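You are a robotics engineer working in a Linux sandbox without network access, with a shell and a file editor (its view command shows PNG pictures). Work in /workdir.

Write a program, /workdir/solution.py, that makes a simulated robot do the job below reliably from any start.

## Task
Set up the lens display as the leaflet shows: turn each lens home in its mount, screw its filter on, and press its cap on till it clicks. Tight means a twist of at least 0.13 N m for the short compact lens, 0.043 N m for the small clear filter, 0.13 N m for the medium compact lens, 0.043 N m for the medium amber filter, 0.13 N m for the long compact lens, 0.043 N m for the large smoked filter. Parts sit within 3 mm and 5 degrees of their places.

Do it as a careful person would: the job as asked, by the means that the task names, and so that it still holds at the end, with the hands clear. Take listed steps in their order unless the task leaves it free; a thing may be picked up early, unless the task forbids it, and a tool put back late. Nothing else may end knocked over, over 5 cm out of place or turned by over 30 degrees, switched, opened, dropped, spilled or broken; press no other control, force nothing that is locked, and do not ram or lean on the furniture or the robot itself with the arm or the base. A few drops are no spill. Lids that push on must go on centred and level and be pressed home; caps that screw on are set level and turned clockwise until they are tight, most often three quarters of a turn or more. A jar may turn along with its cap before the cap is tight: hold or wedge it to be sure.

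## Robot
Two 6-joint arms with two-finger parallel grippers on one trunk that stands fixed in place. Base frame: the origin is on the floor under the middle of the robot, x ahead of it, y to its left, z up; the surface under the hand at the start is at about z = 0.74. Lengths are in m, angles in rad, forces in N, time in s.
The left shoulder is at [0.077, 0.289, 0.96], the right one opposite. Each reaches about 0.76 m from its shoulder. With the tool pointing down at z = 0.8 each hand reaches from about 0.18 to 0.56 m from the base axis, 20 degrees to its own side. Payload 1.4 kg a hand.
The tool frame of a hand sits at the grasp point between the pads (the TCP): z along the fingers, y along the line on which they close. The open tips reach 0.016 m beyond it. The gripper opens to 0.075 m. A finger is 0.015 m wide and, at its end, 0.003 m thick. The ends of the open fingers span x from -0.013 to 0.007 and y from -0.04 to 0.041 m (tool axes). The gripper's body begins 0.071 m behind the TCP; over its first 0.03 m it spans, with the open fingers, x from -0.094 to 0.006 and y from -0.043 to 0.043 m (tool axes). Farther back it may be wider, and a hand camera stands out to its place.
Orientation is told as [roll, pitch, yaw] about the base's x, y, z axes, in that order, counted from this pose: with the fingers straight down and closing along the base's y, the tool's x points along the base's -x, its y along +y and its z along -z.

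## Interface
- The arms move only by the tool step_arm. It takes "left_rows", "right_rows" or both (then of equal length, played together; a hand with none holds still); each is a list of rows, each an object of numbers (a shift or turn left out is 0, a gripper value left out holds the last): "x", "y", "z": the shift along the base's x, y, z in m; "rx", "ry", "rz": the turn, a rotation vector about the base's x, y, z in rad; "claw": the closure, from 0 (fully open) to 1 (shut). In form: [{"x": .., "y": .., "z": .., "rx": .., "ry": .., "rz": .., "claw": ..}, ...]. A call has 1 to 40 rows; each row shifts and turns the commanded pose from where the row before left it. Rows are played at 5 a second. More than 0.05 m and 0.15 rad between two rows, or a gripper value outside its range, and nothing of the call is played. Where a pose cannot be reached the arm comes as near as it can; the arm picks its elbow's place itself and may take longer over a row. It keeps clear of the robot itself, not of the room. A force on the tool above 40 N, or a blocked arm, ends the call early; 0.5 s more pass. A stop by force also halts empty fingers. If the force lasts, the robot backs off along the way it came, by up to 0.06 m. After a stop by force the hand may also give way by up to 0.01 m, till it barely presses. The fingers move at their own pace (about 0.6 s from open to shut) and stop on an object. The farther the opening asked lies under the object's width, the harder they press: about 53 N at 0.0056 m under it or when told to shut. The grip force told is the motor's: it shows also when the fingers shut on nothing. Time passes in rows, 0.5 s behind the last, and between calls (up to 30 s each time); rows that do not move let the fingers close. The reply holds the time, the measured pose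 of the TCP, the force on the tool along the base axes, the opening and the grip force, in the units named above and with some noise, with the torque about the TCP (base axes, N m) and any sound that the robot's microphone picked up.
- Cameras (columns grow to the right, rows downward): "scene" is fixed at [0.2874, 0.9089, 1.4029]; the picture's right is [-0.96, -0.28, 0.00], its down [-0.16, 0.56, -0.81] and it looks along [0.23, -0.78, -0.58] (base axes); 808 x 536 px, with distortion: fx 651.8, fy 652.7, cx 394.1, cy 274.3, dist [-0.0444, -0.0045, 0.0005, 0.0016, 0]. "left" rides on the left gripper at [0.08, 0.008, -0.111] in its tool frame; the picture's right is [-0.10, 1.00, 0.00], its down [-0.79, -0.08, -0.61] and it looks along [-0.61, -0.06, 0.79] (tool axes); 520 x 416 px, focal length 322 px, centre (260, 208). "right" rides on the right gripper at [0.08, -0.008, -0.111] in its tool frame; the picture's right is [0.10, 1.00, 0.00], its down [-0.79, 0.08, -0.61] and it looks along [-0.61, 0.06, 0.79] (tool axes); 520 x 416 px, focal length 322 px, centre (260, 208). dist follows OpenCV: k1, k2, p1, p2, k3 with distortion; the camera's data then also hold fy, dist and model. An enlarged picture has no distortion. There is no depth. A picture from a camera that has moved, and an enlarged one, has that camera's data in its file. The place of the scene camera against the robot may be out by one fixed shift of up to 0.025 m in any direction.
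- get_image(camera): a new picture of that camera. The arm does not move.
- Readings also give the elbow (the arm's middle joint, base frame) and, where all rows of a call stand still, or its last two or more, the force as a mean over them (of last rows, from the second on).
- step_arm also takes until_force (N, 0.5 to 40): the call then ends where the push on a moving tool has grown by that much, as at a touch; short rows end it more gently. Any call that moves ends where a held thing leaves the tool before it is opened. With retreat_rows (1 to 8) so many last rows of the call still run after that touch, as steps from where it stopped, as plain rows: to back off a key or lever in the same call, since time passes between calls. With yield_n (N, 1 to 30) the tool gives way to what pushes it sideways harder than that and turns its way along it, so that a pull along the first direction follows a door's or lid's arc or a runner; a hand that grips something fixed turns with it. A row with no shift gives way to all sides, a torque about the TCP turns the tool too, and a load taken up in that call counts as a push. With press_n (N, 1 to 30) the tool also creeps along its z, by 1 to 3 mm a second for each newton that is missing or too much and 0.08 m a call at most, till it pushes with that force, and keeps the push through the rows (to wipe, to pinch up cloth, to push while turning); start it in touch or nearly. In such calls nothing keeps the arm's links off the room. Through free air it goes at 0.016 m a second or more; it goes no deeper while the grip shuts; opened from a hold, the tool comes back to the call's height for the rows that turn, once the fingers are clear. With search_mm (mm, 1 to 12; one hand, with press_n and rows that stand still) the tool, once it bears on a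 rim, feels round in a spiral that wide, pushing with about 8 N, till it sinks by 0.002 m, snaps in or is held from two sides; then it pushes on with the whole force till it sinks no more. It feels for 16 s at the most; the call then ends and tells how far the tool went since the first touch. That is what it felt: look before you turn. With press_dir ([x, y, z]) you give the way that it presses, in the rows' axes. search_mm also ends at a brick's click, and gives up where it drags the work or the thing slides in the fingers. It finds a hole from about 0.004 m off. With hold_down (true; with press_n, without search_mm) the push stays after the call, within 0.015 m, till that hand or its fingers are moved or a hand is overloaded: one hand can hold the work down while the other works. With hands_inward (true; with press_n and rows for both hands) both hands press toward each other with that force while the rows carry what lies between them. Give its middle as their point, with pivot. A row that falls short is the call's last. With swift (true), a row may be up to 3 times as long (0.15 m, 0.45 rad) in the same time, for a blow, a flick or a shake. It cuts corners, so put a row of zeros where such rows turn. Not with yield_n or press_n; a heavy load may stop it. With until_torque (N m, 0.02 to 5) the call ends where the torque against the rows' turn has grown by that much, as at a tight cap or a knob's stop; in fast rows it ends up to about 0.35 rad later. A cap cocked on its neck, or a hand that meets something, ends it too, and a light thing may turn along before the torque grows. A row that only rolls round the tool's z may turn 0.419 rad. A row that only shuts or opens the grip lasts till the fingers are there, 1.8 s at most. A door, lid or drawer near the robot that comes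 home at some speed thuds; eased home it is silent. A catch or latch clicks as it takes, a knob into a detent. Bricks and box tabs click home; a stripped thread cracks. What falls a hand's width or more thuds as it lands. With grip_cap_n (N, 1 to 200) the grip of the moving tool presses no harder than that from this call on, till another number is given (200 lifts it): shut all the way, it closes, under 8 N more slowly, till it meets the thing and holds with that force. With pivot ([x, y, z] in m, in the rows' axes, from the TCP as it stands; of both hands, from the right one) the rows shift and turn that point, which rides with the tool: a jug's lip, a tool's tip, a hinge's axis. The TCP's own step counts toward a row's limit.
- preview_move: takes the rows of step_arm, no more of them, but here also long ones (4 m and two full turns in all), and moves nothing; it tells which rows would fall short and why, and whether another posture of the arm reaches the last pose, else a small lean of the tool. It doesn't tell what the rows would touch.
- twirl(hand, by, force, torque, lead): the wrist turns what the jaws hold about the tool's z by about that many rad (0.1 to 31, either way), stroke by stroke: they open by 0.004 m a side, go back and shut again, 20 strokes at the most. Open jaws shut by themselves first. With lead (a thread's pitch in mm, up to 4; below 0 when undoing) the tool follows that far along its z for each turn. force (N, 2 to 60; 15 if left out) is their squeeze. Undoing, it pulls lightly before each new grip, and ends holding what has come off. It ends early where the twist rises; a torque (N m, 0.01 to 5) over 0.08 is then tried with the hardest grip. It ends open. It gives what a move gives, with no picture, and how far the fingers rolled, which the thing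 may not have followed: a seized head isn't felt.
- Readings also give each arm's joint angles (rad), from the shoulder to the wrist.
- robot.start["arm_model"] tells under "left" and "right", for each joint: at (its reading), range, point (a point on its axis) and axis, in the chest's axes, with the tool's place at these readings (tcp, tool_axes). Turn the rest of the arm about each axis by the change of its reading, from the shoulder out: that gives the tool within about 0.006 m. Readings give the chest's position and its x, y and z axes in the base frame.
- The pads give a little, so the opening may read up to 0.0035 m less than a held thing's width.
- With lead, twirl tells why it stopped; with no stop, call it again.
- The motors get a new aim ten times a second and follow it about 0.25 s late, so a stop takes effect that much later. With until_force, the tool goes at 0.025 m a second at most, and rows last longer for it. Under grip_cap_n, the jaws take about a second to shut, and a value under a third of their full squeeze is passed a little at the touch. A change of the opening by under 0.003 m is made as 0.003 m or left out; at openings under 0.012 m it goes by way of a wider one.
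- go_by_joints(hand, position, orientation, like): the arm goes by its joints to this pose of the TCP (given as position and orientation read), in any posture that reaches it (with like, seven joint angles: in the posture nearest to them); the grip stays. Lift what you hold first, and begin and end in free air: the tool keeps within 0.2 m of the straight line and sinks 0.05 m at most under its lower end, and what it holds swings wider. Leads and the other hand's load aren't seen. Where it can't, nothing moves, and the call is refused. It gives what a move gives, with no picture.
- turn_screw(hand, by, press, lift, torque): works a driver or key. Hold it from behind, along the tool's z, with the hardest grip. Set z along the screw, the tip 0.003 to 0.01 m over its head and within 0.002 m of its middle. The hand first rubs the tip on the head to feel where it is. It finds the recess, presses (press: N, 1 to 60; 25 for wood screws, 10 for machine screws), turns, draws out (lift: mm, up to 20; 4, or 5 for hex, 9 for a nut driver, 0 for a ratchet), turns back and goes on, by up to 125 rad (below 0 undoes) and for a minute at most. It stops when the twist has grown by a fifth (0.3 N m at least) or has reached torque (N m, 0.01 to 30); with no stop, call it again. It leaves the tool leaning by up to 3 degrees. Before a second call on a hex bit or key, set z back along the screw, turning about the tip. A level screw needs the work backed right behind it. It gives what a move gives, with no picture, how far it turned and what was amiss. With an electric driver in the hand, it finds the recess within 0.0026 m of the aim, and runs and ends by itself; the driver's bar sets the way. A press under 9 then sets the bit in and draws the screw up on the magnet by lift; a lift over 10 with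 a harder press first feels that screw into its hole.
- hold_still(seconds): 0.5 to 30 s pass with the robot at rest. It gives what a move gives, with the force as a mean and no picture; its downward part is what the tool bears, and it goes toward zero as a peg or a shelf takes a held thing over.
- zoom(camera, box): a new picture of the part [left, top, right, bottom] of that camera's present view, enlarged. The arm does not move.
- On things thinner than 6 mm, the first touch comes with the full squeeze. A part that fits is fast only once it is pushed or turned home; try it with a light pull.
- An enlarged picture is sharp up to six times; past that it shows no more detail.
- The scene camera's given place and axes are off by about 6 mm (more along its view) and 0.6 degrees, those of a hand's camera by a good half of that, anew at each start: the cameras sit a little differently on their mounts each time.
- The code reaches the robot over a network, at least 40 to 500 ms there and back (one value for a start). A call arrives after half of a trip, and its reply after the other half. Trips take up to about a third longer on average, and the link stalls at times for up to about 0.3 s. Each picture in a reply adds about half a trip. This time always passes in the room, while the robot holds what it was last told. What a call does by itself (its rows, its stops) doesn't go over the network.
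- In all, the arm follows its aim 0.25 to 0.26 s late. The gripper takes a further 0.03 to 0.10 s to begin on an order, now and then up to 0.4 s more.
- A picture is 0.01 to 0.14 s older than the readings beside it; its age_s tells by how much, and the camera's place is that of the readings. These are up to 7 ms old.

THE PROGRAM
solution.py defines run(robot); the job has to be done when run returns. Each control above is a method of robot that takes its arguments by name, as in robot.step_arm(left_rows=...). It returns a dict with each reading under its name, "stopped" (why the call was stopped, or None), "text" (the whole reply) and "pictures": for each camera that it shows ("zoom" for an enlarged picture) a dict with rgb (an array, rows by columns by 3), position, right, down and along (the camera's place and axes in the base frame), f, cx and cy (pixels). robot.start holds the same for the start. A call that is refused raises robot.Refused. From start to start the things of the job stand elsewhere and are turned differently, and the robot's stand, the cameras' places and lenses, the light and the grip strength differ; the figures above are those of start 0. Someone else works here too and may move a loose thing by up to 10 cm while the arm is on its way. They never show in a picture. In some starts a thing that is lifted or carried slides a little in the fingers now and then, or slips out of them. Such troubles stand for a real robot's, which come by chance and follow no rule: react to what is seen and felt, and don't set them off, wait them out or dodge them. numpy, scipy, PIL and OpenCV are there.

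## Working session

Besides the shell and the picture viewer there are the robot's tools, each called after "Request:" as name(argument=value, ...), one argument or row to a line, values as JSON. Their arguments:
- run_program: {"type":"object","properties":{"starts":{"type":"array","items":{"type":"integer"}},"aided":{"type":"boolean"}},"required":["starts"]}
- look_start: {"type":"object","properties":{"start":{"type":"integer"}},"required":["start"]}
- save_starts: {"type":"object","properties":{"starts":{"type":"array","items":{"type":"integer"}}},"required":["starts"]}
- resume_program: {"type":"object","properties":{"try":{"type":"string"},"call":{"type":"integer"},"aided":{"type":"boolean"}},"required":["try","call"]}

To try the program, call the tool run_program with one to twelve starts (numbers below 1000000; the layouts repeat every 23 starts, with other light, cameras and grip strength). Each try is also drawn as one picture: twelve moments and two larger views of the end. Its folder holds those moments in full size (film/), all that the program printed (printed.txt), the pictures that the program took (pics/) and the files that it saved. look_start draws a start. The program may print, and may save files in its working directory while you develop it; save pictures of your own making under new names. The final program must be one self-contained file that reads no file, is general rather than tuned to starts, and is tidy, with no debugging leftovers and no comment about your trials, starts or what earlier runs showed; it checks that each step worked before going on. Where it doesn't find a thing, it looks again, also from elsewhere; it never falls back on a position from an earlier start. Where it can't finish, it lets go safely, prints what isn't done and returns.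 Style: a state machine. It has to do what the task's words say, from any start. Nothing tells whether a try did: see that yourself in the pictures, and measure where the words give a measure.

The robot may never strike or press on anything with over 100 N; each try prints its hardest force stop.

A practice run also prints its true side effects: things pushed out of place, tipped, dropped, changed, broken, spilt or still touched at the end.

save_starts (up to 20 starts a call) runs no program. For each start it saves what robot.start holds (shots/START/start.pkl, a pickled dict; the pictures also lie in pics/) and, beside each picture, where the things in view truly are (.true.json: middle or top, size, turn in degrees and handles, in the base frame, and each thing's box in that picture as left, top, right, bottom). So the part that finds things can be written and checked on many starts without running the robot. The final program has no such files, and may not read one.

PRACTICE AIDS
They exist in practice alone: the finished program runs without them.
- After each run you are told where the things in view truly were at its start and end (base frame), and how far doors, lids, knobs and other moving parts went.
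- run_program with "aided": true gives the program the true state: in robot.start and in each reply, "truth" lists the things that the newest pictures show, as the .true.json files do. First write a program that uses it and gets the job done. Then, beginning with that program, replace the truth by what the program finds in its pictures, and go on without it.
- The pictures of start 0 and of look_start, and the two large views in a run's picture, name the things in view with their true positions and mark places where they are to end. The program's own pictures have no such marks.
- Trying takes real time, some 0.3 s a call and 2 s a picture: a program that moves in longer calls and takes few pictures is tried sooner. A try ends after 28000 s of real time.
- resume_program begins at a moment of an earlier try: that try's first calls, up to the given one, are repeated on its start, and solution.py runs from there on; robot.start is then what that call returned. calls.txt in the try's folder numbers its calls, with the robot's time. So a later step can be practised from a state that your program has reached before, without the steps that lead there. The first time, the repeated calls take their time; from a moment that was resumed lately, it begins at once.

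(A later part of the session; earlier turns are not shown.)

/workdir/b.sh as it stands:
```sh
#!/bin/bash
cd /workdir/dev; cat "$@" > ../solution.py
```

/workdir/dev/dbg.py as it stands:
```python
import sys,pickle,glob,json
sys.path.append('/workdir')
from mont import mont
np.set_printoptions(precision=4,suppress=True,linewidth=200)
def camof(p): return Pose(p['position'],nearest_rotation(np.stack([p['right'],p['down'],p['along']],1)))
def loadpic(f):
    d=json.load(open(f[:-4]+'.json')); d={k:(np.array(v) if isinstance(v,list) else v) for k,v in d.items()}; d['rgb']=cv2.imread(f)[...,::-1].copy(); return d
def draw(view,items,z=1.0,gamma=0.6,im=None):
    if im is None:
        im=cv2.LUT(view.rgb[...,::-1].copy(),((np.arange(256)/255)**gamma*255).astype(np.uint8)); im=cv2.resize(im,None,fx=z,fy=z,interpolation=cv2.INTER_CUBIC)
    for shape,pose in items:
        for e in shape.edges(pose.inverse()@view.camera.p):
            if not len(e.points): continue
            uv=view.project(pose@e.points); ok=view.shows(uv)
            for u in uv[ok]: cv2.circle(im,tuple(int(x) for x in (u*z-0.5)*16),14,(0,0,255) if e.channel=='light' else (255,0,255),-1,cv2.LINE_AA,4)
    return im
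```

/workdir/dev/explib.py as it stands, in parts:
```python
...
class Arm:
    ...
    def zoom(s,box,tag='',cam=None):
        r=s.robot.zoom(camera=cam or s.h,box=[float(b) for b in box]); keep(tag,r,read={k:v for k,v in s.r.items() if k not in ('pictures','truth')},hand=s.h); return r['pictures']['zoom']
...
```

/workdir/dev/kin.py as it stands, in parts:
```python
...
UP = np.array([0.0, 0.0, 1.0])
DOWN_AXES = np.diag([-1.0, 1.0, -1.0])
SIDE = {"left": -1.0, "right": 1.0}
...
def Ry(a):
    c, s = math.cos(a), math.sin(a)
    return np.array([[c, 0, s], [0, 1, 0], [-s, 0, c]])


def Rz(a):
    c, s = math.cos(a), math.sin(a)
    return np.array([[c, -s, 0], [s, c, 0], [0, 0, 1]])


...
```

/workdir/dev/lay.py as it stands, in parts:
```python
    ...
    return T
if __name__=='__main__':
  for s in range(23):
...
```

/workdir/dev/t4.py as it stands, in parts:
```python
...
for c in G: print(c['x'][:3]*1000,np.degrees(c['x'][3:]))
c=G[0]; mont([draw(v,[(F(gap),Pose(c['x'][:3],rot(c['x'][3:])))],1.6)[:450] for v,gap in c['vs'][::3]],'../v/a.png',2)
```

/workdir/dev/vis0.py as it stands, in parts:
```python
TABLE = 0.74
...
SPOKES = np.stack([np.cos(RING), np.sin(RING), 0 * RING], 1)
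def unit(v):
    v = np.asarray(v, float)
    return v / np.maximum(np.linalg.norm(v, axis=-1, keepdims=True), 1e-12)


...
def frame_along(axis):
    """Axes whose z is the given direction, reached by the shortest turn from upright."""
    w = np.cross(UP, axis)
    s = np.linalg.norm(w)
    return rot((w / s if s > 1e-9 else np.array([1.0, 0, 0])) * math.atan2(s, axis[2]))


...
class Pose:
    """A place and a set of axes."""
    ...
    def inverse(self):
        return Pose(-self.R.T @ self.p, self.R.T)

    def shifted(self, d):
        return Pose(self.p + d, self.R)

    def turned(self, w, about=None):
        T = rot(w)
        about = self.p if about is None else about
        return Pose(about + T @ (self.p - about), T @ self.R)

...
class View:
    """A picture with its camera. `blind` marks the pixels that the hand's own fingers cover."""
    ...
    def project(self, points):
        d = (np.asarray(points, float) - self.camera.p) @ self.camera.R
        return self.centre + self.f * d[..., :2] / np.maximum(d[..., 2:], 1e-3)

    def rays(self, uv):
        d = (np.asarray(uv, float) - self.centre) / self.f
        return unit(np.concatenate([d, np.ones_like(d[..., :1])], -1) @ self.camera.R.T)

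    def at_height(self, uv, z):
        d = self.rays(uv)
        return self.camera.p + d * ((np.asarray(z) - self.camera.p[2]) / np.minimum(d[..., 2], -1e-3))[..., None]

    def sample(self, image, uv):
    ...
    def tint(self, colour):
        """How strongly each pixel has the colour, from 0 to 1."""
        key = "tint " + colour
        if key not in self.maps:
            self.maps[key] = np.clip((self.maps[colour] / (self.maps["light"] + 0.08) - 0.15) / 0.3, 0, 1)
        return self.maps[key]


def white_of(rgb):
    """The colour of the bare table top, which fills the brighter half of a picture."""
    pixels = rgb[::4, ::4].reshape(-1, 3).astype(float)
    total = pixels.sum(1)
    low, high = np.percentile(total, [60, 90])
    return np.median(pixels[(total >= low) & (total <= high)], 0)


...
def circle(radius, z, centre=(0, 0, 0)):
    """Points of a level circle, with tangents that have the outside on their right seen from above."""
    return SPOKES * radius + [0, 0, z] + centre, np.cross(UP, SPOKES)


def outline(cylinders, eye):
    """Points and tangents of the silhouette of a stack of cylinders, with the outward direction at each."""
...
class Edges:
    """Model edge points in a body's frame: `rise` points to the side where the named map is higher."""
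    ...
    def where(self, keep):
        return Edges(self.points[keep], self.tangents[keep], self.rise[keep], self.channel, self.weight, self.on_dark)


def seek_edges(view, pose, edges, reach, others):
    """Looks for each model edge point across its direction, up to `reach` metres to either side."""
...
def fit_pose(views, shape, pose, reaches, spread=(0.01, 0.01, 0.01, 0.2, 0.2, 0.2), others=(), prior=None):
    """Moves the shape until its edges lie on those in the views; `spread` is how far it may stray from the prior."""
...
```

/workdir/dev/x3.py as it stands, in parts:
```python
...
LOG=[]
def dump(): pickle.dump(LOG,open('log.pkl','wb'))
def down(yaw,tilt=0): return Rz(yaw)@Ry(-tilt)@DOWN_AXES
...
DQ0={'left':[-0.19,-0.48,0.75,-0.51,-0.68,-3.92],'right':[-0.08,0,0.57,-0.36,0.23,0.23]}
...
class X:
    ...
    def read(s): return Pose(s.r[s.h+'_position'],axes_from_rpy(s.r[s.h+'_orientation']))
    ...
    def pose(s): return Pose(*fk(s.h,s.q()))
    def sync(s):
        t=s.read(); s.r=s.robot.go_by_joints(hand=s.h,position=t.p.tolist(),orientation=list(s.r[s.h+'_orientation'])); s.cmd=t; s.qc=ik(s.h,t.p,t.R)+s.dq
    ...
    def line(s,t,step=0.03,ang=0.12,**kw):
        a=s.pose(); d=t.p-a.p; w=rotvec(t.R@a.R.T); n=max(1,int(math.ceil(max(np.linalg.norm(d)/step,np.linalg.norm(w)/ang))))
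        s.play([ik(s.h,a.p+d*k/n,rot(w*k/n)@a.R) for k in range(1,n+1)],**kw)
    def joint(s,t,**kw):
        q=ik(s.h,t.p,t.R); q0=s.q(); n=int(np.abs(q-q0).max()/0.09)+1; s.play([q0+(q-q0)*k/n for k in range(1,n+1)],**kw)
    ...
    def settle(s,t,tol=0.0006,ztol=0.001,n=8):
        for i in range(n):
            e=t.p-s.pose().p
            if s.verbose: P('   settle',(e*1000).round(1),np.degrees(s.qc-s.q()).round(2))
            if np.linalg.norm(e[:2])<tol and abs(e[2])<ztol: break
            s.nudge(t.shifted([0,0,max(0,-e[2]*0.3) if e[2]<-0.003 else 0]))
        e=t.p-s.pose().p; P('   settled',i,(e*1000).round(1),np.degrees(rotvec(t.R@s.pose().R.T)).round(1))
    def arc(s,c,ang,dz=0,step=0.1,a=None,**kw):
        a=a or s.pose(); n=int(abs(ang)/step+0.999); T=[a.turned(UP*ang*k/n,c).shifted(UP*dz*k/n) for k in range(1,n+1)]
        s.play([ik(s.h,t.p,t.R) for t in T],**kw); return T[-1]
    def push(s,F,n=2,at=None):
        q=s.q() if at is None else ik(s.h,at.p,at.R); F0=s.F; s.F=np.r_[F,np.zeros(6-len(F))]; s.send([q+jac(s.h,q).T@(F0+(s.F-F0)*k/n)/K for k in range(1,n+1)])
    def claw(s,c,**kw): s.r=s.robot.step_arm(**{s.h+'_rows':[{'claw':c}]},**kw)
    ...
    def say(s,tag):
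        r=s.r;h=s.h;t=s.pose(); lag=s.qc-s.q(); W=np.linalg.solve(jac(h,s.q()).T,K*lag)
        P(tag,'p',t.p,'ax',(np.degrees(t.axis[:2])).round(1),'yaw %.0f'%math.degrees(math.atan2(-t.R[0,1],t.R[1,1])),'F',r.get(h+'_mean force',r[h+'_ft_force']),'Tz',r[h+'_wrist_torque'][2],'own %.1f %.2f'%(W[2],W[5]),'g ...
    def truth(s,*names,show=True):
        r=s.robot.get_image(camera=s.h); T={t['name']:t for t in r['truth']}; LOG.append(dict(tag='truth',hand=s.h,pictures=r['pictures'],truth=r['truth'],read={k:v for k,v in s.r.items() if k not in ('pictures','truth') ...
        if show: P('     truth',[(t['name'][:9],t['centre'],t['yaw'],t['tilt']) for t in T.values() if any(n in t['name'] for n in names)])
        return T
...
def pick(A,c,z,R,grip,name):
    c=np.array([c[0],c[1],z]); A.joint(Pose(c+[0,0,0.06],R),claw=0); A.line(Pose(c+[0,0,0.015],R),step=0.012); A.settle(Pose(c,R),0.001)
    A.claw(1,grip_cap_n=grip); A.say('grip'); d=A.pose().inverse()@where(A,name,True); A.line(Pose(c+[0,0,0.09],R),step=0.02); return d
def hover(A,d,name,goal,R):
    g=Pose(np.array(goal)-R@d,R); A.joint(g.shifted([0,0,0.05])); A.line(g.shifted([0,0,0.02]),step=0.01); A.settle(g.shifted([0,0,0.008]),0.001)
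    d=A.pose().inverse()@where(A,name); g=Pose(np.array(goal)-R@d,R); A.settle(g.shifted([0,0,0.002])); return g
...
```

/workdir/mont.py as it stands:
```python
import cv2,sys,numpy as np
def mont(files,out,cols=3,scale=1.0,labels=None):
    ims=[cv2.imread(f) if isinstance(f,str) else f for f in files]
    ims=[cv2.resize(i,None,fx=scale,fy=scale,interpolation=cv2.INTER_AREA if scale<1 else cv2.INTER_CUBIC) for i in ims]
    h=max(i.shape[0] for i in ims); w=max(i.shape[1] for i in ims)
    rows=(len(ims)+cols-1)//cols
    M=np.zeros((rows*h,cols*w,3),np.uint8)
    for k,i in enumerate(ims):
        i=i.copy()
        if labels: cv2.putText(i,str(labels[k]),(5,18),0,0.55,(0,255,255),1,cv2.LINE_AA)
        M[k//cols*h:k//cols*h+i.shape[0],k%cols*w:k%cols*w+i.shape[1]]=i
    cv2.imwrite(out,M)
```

```bash
cd /workdir; tail -2 runs/019*/calls.txt; cat > dev/e16.py <<'EOF'
def run(robot):
    robot.start=robot.hold_still(seconds=0.5)
    R=X(robot,'right',DQ0['right']); R.sync(); R.say('start'); Rr=down(2.4); g0=Pose([0.2875,0.0845,0.820],Rr); c=np.array([0.2895,0.0835,0.802])
    R.claw(0.25); R.line(g0.shifted([0,0,0.012]),step=0.012); R.settle(g0,0.001); R.claw(1,grip_cap_n=25); R.say('grip')
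    R.arc(c,0.3,F=[0,0,-2],step=0.1); R.say('loosen'); R.truth('small clear')
    for tq,st in ((0.08,0.14),(0.12,0.07),(0.12,0.14)):
        R.arc(c,-1.2,F=[0,0,-2],step=st,until_torque=tq); R.say('until'); R.truth('small clear'); R.arc(c,0.8,F=[0,0,-2],step=0.1); R.say('loosen'); R.truth('small clear')
        if R.pose().R[1,1]<-0.8: pass
    R.arc(c,-1.4,F=[0,0,-2],step=0.1,until_torque=0.12); R.say('until'); R.truth('small clear')
    R.push([0,0,0]); R.claw(0); R.line(R.pose().shifted([0,0,0.07]))
    d=pick(R,[0.503,-0.138],0.7725,down(0.6),20,'small pinch'); Rr=down(1.5)
    g=hover(R,d,'small pinch',[0.2890,0.0823,0.811],Rr); R.truth('small pinch')
    R.line(g.shifted([0,0,-0.003]),step=0.002); R.say('down'); R.truth('small pinch')
    for F in (3,6,9,12,16,20):
        R.push([0,0,-F]); R.say('push %d'%F); R.truth('small pinch')
    R.push([0,0,0]); R.claw(0); R.line(R.pose().shifted([0,0,0.06])); R.truth('small'); dump()
EOF
./b.sh kin.py vis0.py x3.py e16.py
```

```text
197 292.3 s step_arm
198 293.4 s step_arm
```

Request:
resume_program(
  try="019_start0",
  call=198,
  aided=true,
)

```text
start 0: the program crashed; ended at 360 s after 48 calls; force stops 0; side effects: none; picture: runs/020_start0/film.png
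truly, at the start (base frame, m): lens display rail middle [0.382, 0.076, 0.752], turned 2.0 degrees; short compact lens middle [0.513, 0.229, 0.76], turned 151.0 degrees; small clear filter middle [0.485, -0.248, 0.759], turned -85.0 degrees; small pinch cap middle [0.503, -0.138, 0.759], turned -80.0 degrees; medium compact lens middle [0.601, 0.127, 0.767], turned -83.0 degrees; medium amber filter middle [0.393, -0.117, 0.759], turned -65.0 degrees; medium pinch cap middle [0.549, -0.203, 0.759], turned -66.0 degrees; long compact lens middle [0.75, 0.514, 0.769], turned -56.0 degrees; large smoked filter middle [0.439, -0.182, 0.759], turned -45.0 degrees; large pinch cap middle [0.457, -0.072, 0.759], turned -52.0 degrees; filter board middle [0.471, -0.16, 0.747], turned -55.0 degrees; lens holder middle [0.535, 0.42, 0.747], turned -122.0 degrees
truly, at the end (base frame, m): lens display rail middle [0.382, 0.077, 0.752], turned 2.0 degrees; short compact lens middle [0.289, 0.082, 0.778], turned 118.0 degrees; small clear filter middle [0.289, 0.082, 0.801], turned 19.0 degrees; medium compact lens middle [0.601, 0.127, 0.767], turned -83.0 degrees; long compact lens middle [0.75, 0.514, 0.769], turned -56.0 degrees; large pinch cap middle [0.457, -0.072, 0.759], turned -52.0 degrees; lens holder middle [0.535, 0.42, 0.747], turned -122.0 degrees; filter board middle [0.471, -0.16, 0.747], turned -55.0 degrees
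Traceback (most recent call last):
  File "solution.py", line 407, in run
    g=hover(R,d,'small pinch',[0.2890,0.0823,0.811],Rr); R.truth('small pinch')
  File "solution.py", line 392, in hover
    d=A.pose().inverse()@where(A,name); g=Pose(np.array(goal)-R@d,R); A.settle(g.shifted([0,0,0.002])); return g
                         ~~~~~^^^^^^^^
  File "solution.py", line 386, in where
    def where(A,name,show=False): return np.array([v for k,v in A.truth(name,show=show).items() if name in k][0]['centre'])
                                                  ~~~~~~~~~~~~~~~~~~~~~~~~~~~~~~~~~~~~~~~~~~~~~~~~~~~~~~~~~~~^^^
IndexError: list index out of range
```

```bash
cd /workdir; cut -c1-330 runs/020*/out.txt
```

```text
start p [0.288  0.0824 0.8744] ax [ 0.  -0.4] yaw 137 F [0.1, -0.8, -0.8] Tz -0.01 own 0.1 0.02 gap 0.075  
   settled 5 [ 0.3  0.8 -0.1] [ 0.2 -0.   0.4]
grip p [0.2871 0.0846 0.8196] ax [ 0.1 -0. ] yaw 137 F [0.35, 0.22, 0.05] Tz -0.02 own 3.0 -0.12 gap 0.0405  
loosen p [0.2861 0.085  0.8196] ax [-0.1  0.4] yaw 154 F [0.4, 1.1, 3.3] Tz -0.08 own -1.8 0.45 gap 0.0405  
     truth [('small cle', [0.289, 0.082, 0.801], 36.0, 0)]
until p [0.288  0.0848 0.8195] ax [0.4 0. ] yaw 137 F [-1.2, 1.0, 2.4] Tz -0.05 own -0.0 -0.00 gap 0.0405 stopped in row 4 (right hand): the torque grew by the amount asked; the commanded pose is now the measured one ['stopped in row 4 (right hand): the torque grew by the amount asked; the commanded pose is now the measured one'
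     truth [('small cle', [0.289, 0.082, 0.801], 20.0, 0)]
loosen p [0.2871 0.0829 0.8187] ax [0.4 0.2] yaw -179 F [0.7, 0.1, 4.5] Tz -0.01 own -1.1 0.53 gap 0.0405  
     truth [('small cle', [0.289, 0.082, 0.801], 65.0, 0)]
until p [0.2876 0.0849 0.8191] ax [0.6 0. ] yaw 141 F [-1.2, 0.5, 0.2] Tz -0.05 own -0.0 -0.00 gap 0.0405 stopped in row 11 (right hand): the torque grew by the amount asked; the commanded pose is now the measured one ['stopped in row 11 (right hand): the torque grew by the amount asked; the commanded pose is now the measured on
     truth [('small cle', [0.289, 0.082, 0.801], 25.0, 0)]
loosen p [0.2867 0.0831 0.8186] ax [0.5 0.1] yaw -179 F [0.7, 0.8, 1.9] Tz -0.02 own -3.1 2.29 gap 0.0405  ['right hand out of reach, approached as far as the arm can: row 8 (row 8: joint 6 at its end (1 is at the shoulder); short by 0.002 m and 0.105 rad)']
     truth [('small cle', [0.289, 0.082, 0.801], 65.0, 0)]
until p [0.2875 0.0852 0.8191] ax [ 0.8 -0.7] yaw 135 F [-0.4, 0.9, 2.5] Tz 0.0 own -0.0 -0.00 gap 0.0405 stopped in row 7 (right hand): the torque grew by the amount asked; the commanded pose is now the measured one ['stopped in row 7 (right hand): the torque grew by the amount asked; the commanded pose is now the measured one'
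     truth [('small cle', [0.289, 0.082, 0.801], 20.0, 0)]
loosen p [0.2869 0.083  0.8187] ax [0.7 0. ] yaw -179 F [1.1, 1.4, 3.0] Tz -0.02 own -2.0 0.53 gap 0.0405  
     truth [('small cle', [0.289, 0.082, 0.801], 65.0, 0)]
until p [0.2878 0.0851 0.819 ] ax [ 0.6 -0.7] yaw 135 F [-0.1, 1.1, 2.8] Tz -0.02 own -0.0 -0.00 gap 0.0405 stopped in row 9 (right hand): the torque grew by the amount asked; the commanded pose is now the measured one ['stopped in row 9 (right hand): the torque grew by the amount asked; the commanded pose is now the measured on
     truth [('small cle', [0.289, 0.082, 0.801], 19.0, 0)]
   settled 3 [ 0.4 -0.7 -0.2] [-0.   0.   0.1]
grip p [ 0.5074 -0.1355  0.7788] ax [1.1 0.4] yaw 34 F [0.6, 0.31, -0.33] Tz -0.01 own 2.5 -0.12 gap 0.0317 stopped in row 1 (right hand): the held thing left the tool; the commanded pose is now the measured one ['stopped in row 1 (right hand): the held thing left the tool; the commanded pose is now the measured one']
     truth [('small pin', [0.499, -0.139, 0.759], -83.0, 0)]
   settled 7 [-0.6  1.2  2. ] [ 0.2 -0.1  0.1]
```

```bash
cd /workdir; ls runs/020*/pics | grep png | tail -4; python3 - <<'EOF'
from mont import *
import glob
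f=sorted(glob.glob('runs/020*/pics/*right.png'))[-2:]+sorted(glob.glob('runs/017*/pics/*right.png'))[1:4]+sorted(glob.glob('runs/017*/pics/*left.png'))[2:3]
ims=[cv2.resize(cv2.LUT(cv2.imread(x),((np.arange(256)/255)**0.55*255).astype(np.uint8))[60:300,130:390],None,fx=2,fy=2,interpolation=cv2.INTER_CUBIC) for x in f]
mont(ims,'v/a.png',3)
EOF
```

```text
261_right.png
263_right.png
274_right.png
287_right.png
```

View /workdir/v/a.png

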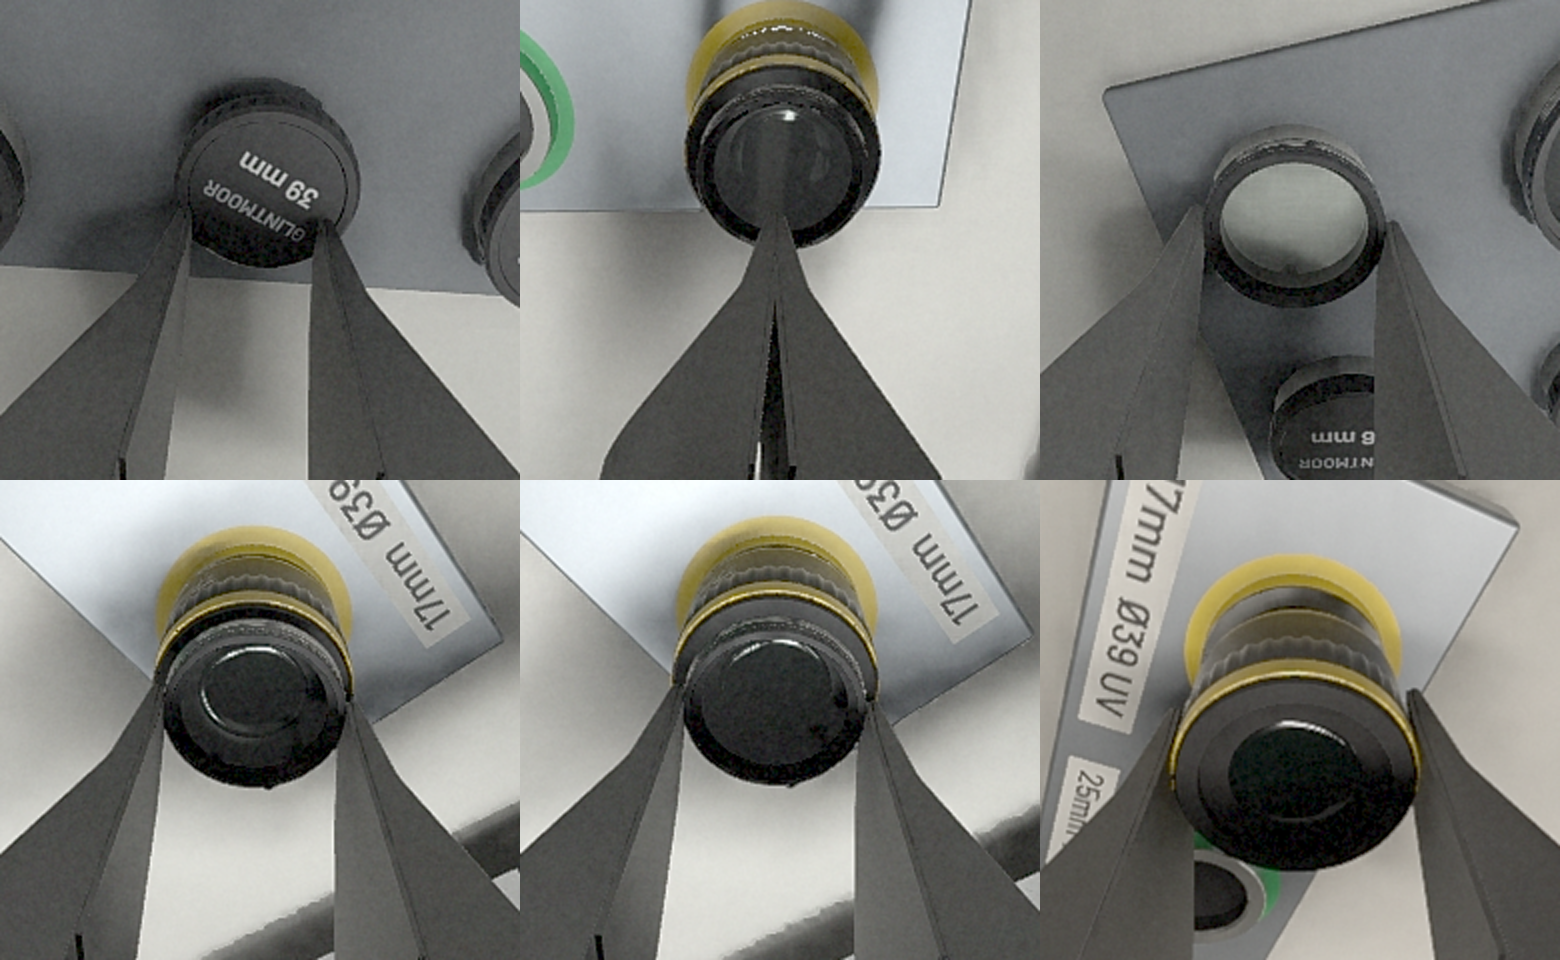

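```bash
cd /workdir
python3 - <<'EOF'
from mont import *
import glob
f=sorted(glob.glob('runs/011_start13/pics/*zoom.png'))
G=lambda x:cv2.LUT(cv2.imread(x),((np.arange(256)/255)**0.7*255).astype(np.uint8))
mont([G(x) for x in f[20:30]+f[30:54:2]],'v/a.png',5,0.6,[x[-12:-9] for x in f[20:30]+f[30:54:2]])
mont([cv2.resize(G(f[i]),None,fx=1.8,fy=1.8,interpolation=cv2.INTER_CUBIC)[:,100:850] for i in (17,19)],'v/b.png',2)
EOF
```

```text
(no output)
```

View /workdir/v/a.png

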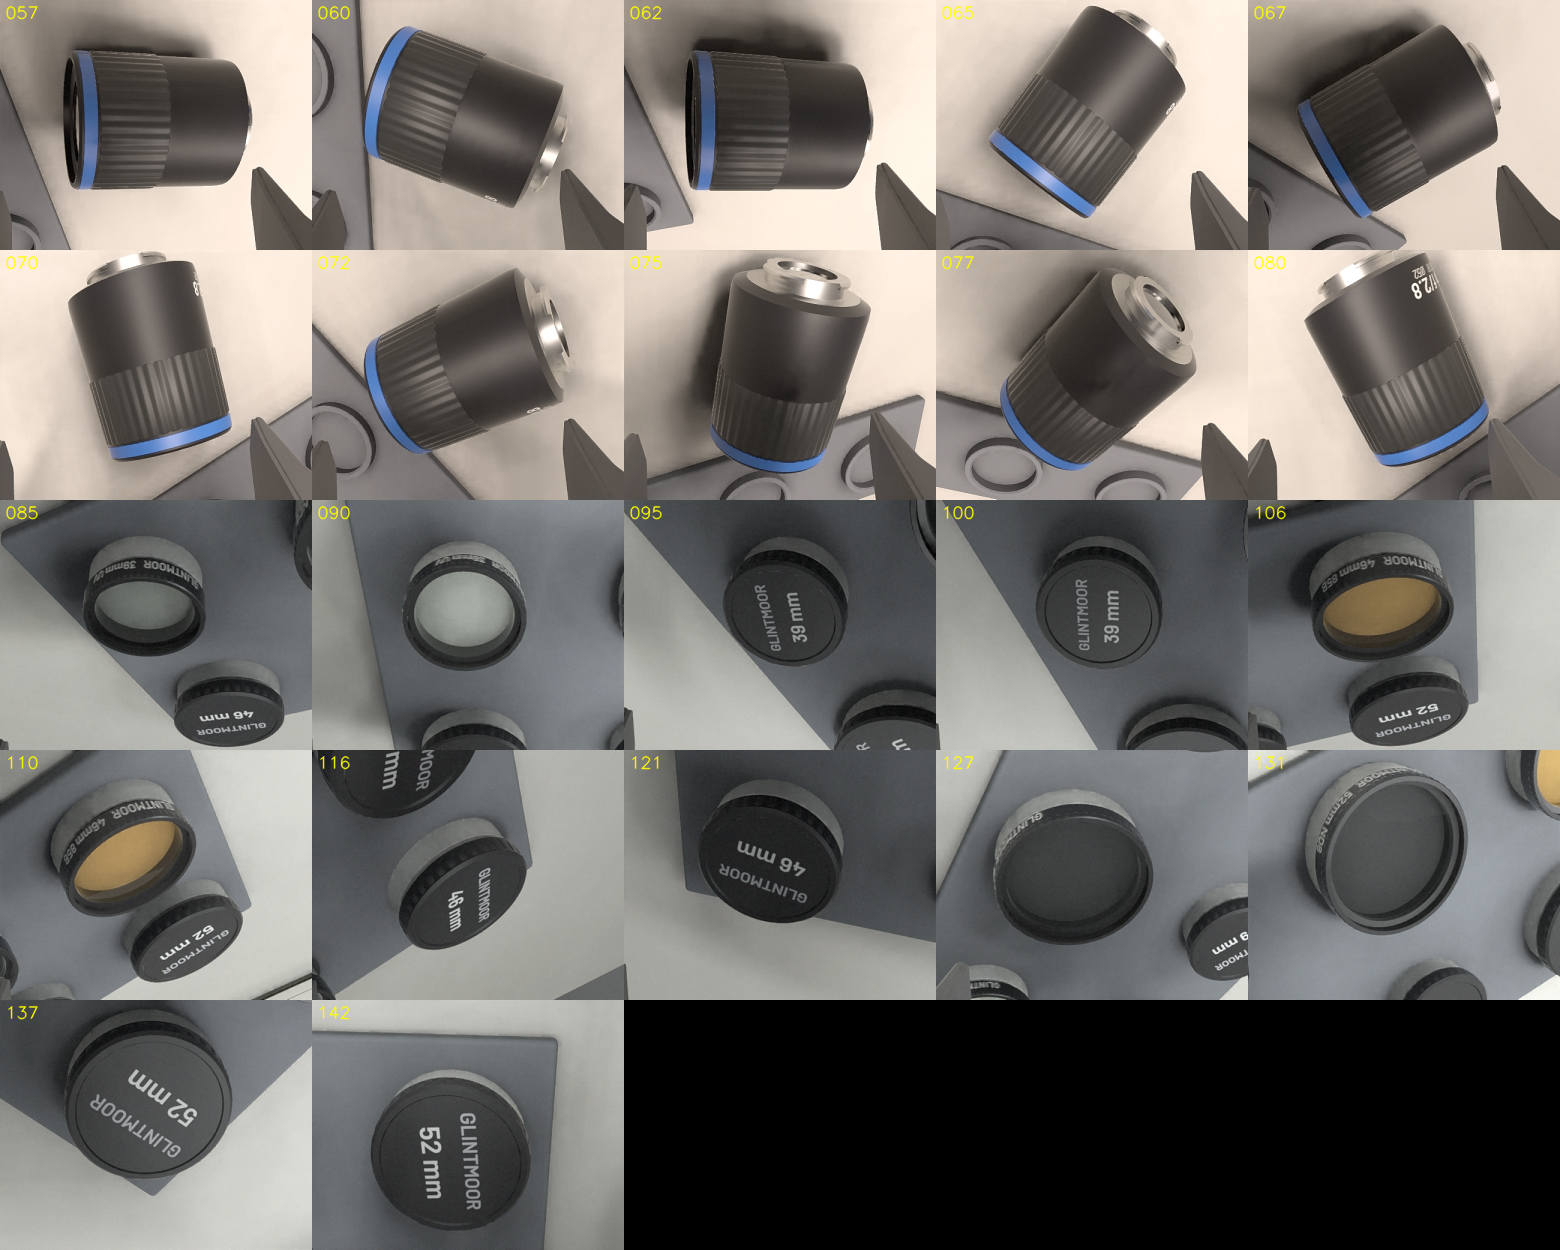

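View /workdir/v/b.png

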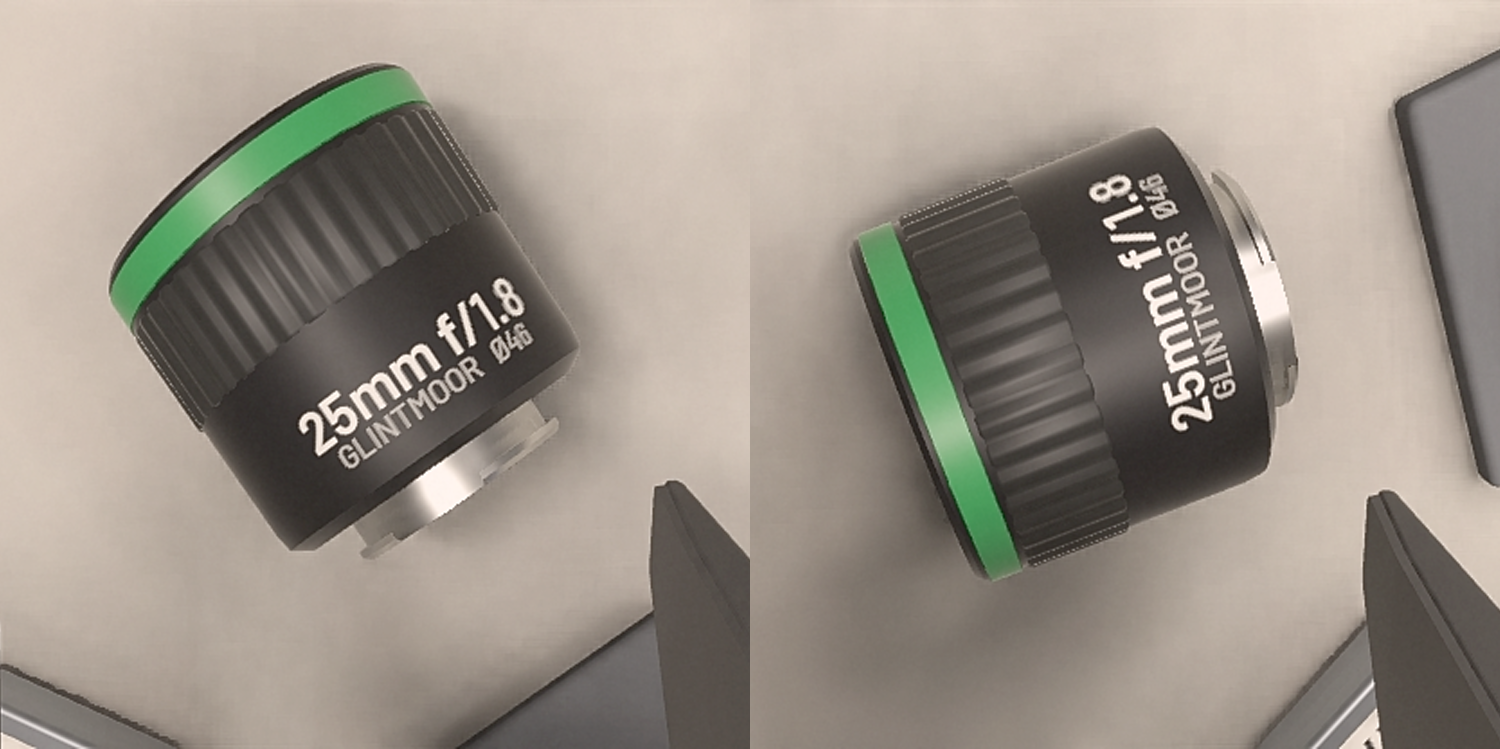

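```bash
cd /workdir/dev; cat > dims.py <<'EOF'
exec(open('kin.py').read()+open('vis0.py').read()+open('dbg.py').read())
def band_edges(R,b0,b1,colour,eye):
    out=[]
    for z,up in ((b0,-1),(b1,1)):
        P,T=circle(R,z); keep=(unit(eye-P)*SPOKES).sum(1)>0.12
        out.append(Edges(P,T,np.tile(UP*up,(len(P),1)),colour).where(keep))
    return out
class Lens:
    def __init__(s,colour,r,z): s.colour=colour; s.r=np.array(r); s.z=np.array(z)
    @property
    def cylinders(s):
        r,z=s.r,s.z; return [(r[0],z[1],z[0]),(r[1],z[2],z[1]),(r[2],z[3],z[2]),(r[3],z[4],z[3])]
    def edges(s,eye): return [Edges(*outline(s.cylinders,eye),'light',on_dark=False)]+band_edges(s.r[1],s.z[1],s.z[2],s.colour,eye)
def load(run,name):
    out=[]
    for l in pickle.load(open(f'../runs/{run}/log.pkl','rb')):
        p=list(l['pictures'].values())[0]
        if l['tag']=='white': w=white_of(p['rgb'])
        elif name in l['tag']: out.append((View(p,camof(p),w),l['thing']))
    return out
def solve(items,shape,sr,sz,its=6):
    r0,z0=shape.r.copy(),shape.z.copy(); nr=len(r0); n=nr+len(z0)
    for it in range(its):
        H=np.zeros((n,n)); g=np.zeros(n); sh=[]
        for c in items:
            v=c['v']; f=fit_pose([v],shape,c['pose'],(0.0015,0.0008),spread=c['spread'],prior=c['prior']); c['pose']=pose=f.pose; sh.append(f.share)
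            A=np.zeros((n+6,n+6)); b=np.zeros(n+6)
            for e in shape.edges(pose.inverse()@v.camera.p):
                hit=seek_edges(v,pose,e,0.001,())
                if hit is None: continue
                P,uv,nn,w,sc=hit; res=lambda Q,T=pose:((uv-v.project(T@Q))*nn).sum(1); e0=res(P); rad=np.hypot(P[:,0],P[:,1]); J=[]
                for r in shape.r: J.append((res(P+1e-5*(np.abs(rad-r)<1e-8)[:,None]*P*[1,1,0]/rad[:,None])-e0)/1e-5)
                for z in shape.z: J.append((res(P+1e-5*(np.abs(P[:,2]-z)<1e-8)[:,None]*UP)-e0)/1e-5)
                for k in range(3): J.append((res(P,pose.shifted(np.eye(3)[k]*1e-5))-e0)/1e-5)
                for k in range(3): J.append((res(P,pose.turned(np.eye(3)[k]*1e-5))-e0)/1e-5)
                J=np.array(J).T; w=w/(1+(e0/(0.0003*sc))**2)**2; A+=(J*w[:,None]).T@J; b+=J.T@(w*e0)
            A[n:,n:]+=np.diag(1/np.array(c['spread'])**2); S=A[:n,n:]@np.linalg.inv(A[n:,n:]); H+=A[:n,:n]-S@A[n:,:n]; g+=b[:n]-S@b[n:]
        sg=np.r_[sr,sz]; d=-np.linalg.solve(H+np.diag(1/sg**2),g+np.r_[shape.r-r0,shape.z-z0]/sg**2); shape.r=shape.r+d[:nr]; shape.z=shape.z+d[nr:]
    print((shape.r*1000).round(2),(shape.z*1000).round(2),np.round(sh,2))
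def lens_guess(v,shape,H):
    t=v.tint(shape.colour); n,lab,st,cen=cv2.connectedComponentsWithStats((t>0.5).astype(np.uint8)); k=1+np.argmax(st[1:,4]/(1+(np.linalg.norm(cen[1:]-v.centre*0-v.size/2,axis=1)/200)**4)); best=None; R=shape.r[1]
    for axis in [UP]+list(SPOKES[::3]):
        F=frame_along(axis); P,_=circle(R,-0.0045); P=P@F.T; N=SPOKES@F.T; base=TABLE+(H if axis[2] else R); ray=v.rays(cen[k]+0.5); w=np.clip(-N@ray,0,1)*np.linalg.norm(np.cross(np.cross(axis,N),ray),axis=1); m=(P*w[:,None]).sum(0)/w.sum()
        pose=Pose(v.at_height(cen[k]+0.5,base+m[2])-m,F); sc=(v.sample(t,v.project(P+pose.p))*w).sum()/w.sum()-np.clip(v.sample(v.maps['light'],v.project(pose@np.r_[circle(R*0.8,-H*0.7)[0],circle(R*0.8,-0.001)[0]])),0.4,1).mean()*2
        if best is None or sc>best[0]: best=(sc,pose)
    return best[1]
if __name__=='__main__':
  ims=[]
  for name,col,R,H,k1,runs in(('short','yellow',.025,.04,.018,('011_start11','011_start13')),('medium com','green',.027,.054,.024,('011_start13',)),('long','blue',.029,.078,.036,('011_start13',))):
    S=Lens(col,[R-.001,R-0.0002,R-.0004,R-.0012],[0,-.002,-.007,-k1,-H+.009]); items=[]
    for v,t in sum((load(r,name) for r in runs),[]):
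        sp=(.02,.02,.02,.2,.2,.2); g=lens_guess(v,S,H); f=fit_pose([v],S,g,(0.008,0.005,0.003,0.002),spread=sp); items.append(dict(v=v,pose=f.pose,prior=f.pose,spread=sp))
    solve(items,S,[.001,1e-6,.001,.001],[1e-6,.001,.001,.003,.003])
    ims+=[draw(c['v'],[(S,c['pose'])],1.0) for c in items[:8:2]]
  mont(ims,'../v/a.png',4,0.8)
EOF
time python3 dims.py
```

```text
[23.79 24.8  24.72 23.16] [  0.    -2.24  -7.47 -15.38 -31.19] [0.78 0.53 0.44 0.31 0.78 0.3  0.83 0.35 0.02 0.18 0.83 0.43 0.47 0.34 0.76 0.36 0.32 0.4  0.52 0.05]
[25.71 26.8  27.03 26.32] [ -0.    -1.73  -7.05 -23.83 -46.1 ] [0.89 0.91 0.63 0.86 0.77 0.84 0.66 0.72 0.91 0.88]
[27.92 28.8  29.   28.35] [ -0.    -1.76  -6.94 -35.87 -70.39] [0.87 0.93 0.93 0.5  0.78 0.53 0.33 0.21 0.27 0.47]
real	0m4.370s
user	0m3.911s
sys	0m0.383s
```

View /workdir/v/a.png

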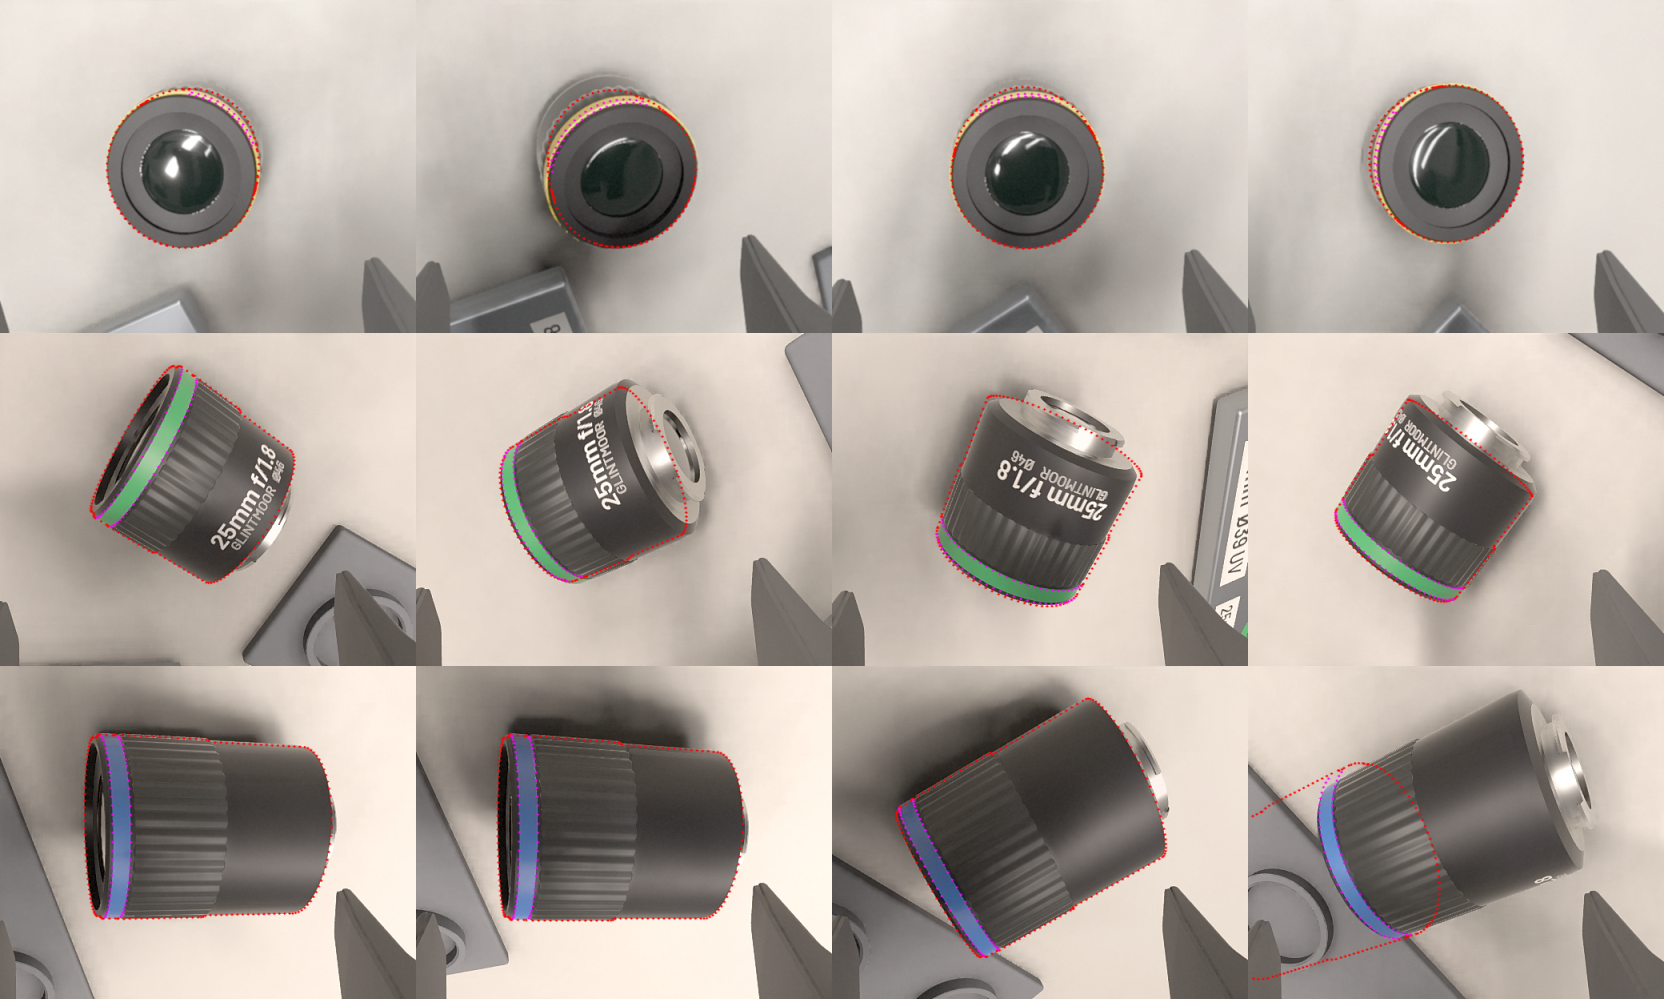

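```bash
cd /workdir; python3 - <<'EOF'
from mont import *
import glob
G=lambda x:cv2.LUT(cv2.imread(x),((np.arange(256)/255)**0.7*255).astype(np.uint8))
f=sorted(glob.glob('runs/005_start0/pics/*left.png'))[6:30:8]+sorted(glob.glob('runs/008_start0/pics/*zoom.png'))[:3]+['shots/%d/pics/000_left.png'%s for s in (1,8,14)]
mont([G(x) for x in f],'v/a.png',3,1.0)
EOF
```

```text
(no output)
```

View /workdir/v/a.png

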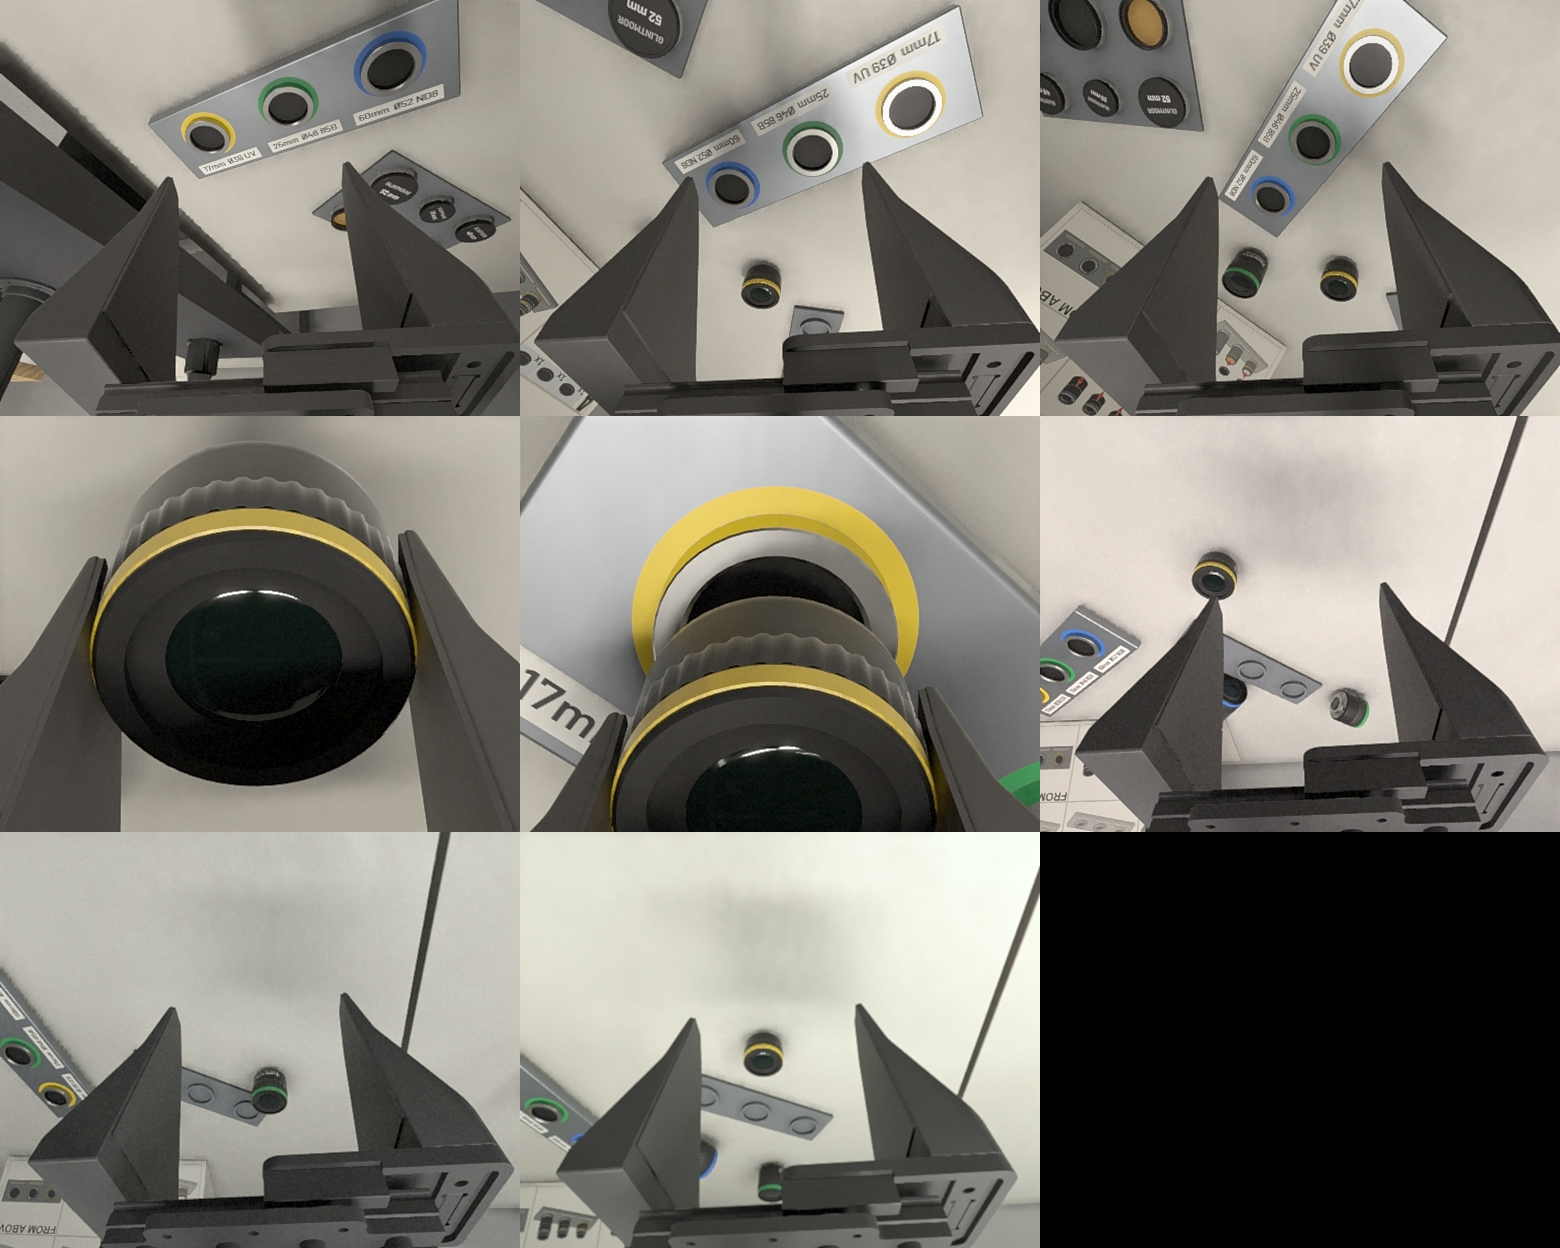

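```bash
cd /workdir; cat > dev/e17.py <<'EOF'
CAM={h:np.array([0.08,-0.008*SIDE[h],-0.111]) for h in SIDE}
def lookpose(h,pt,dist,tilt,roll=0):
    pt=np.array([*pt[:2],0.76]); az=math.atan2(pt[1]+0.3*SIDE[h],pt[0]-0.06); R=Rz(az+roll)@Ry(-tilt)@DOWN_AXES; d=R@[-math.sin(0.38),0,math.cos(0.38)]
    return Pose(pt-d*dist-R@CAM[h],R)
def run(robot):
    A={h:X(robot,h,np.zeros(6)) for h in SIDE}
    def pic(a,tag,box=None):
        t=time.time(); r=robot.zoom(camera=a.h,box=box) if box else robot.get_image(camera=a.h); LOG.append(dict(tag=tag,hand=a.h,pictures=r['pictures'],truth=r.get('truth'),read={k:v for k,v in a.r.items() if k not in ('pictures','truth')}))
    A['right'].joint(Pose([0.24,-0.5,0.97],down(-0.6)))
    for h,V in (('left',(((0.40,0.42),0.38,-0.2),((0.66,0.45),0.45,0.2),((0.64,0.15),0.45,0.2),((0.42,0.08),0.38,-0.1))),('right',(((0.47,-0.2),0.36,-0.15),((0.44,0.05),0.4,0.1)))):
        a=A[h]
        for i,(pt,dist,tilt) in enumerate(V):
            a.joint(lookpose(h,pt,dist,tilt),claw=0); pic(a,'survey')
            if i==0: pic(a,'fingers',[110,110,410,350]); a.claw(0.65); pic(a,'fingers',[150,140,370,316])
        if h=='left': a.joint(Pose([0.24,0.5,0.97],down(0.6)))
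    a.joint(Pose([0.24,-0.5,0.97],down(-0.6))); r=robot.zoom(camera='scene',box=[0,0,808,536]); LOG.append(dict(tag='scene',pictures=r['pictures'],truth=r.get('truth')))
    dump()
EOF
./b.sh kin.py vis0.py x3.py e17.py
```

```text
(no output)
```

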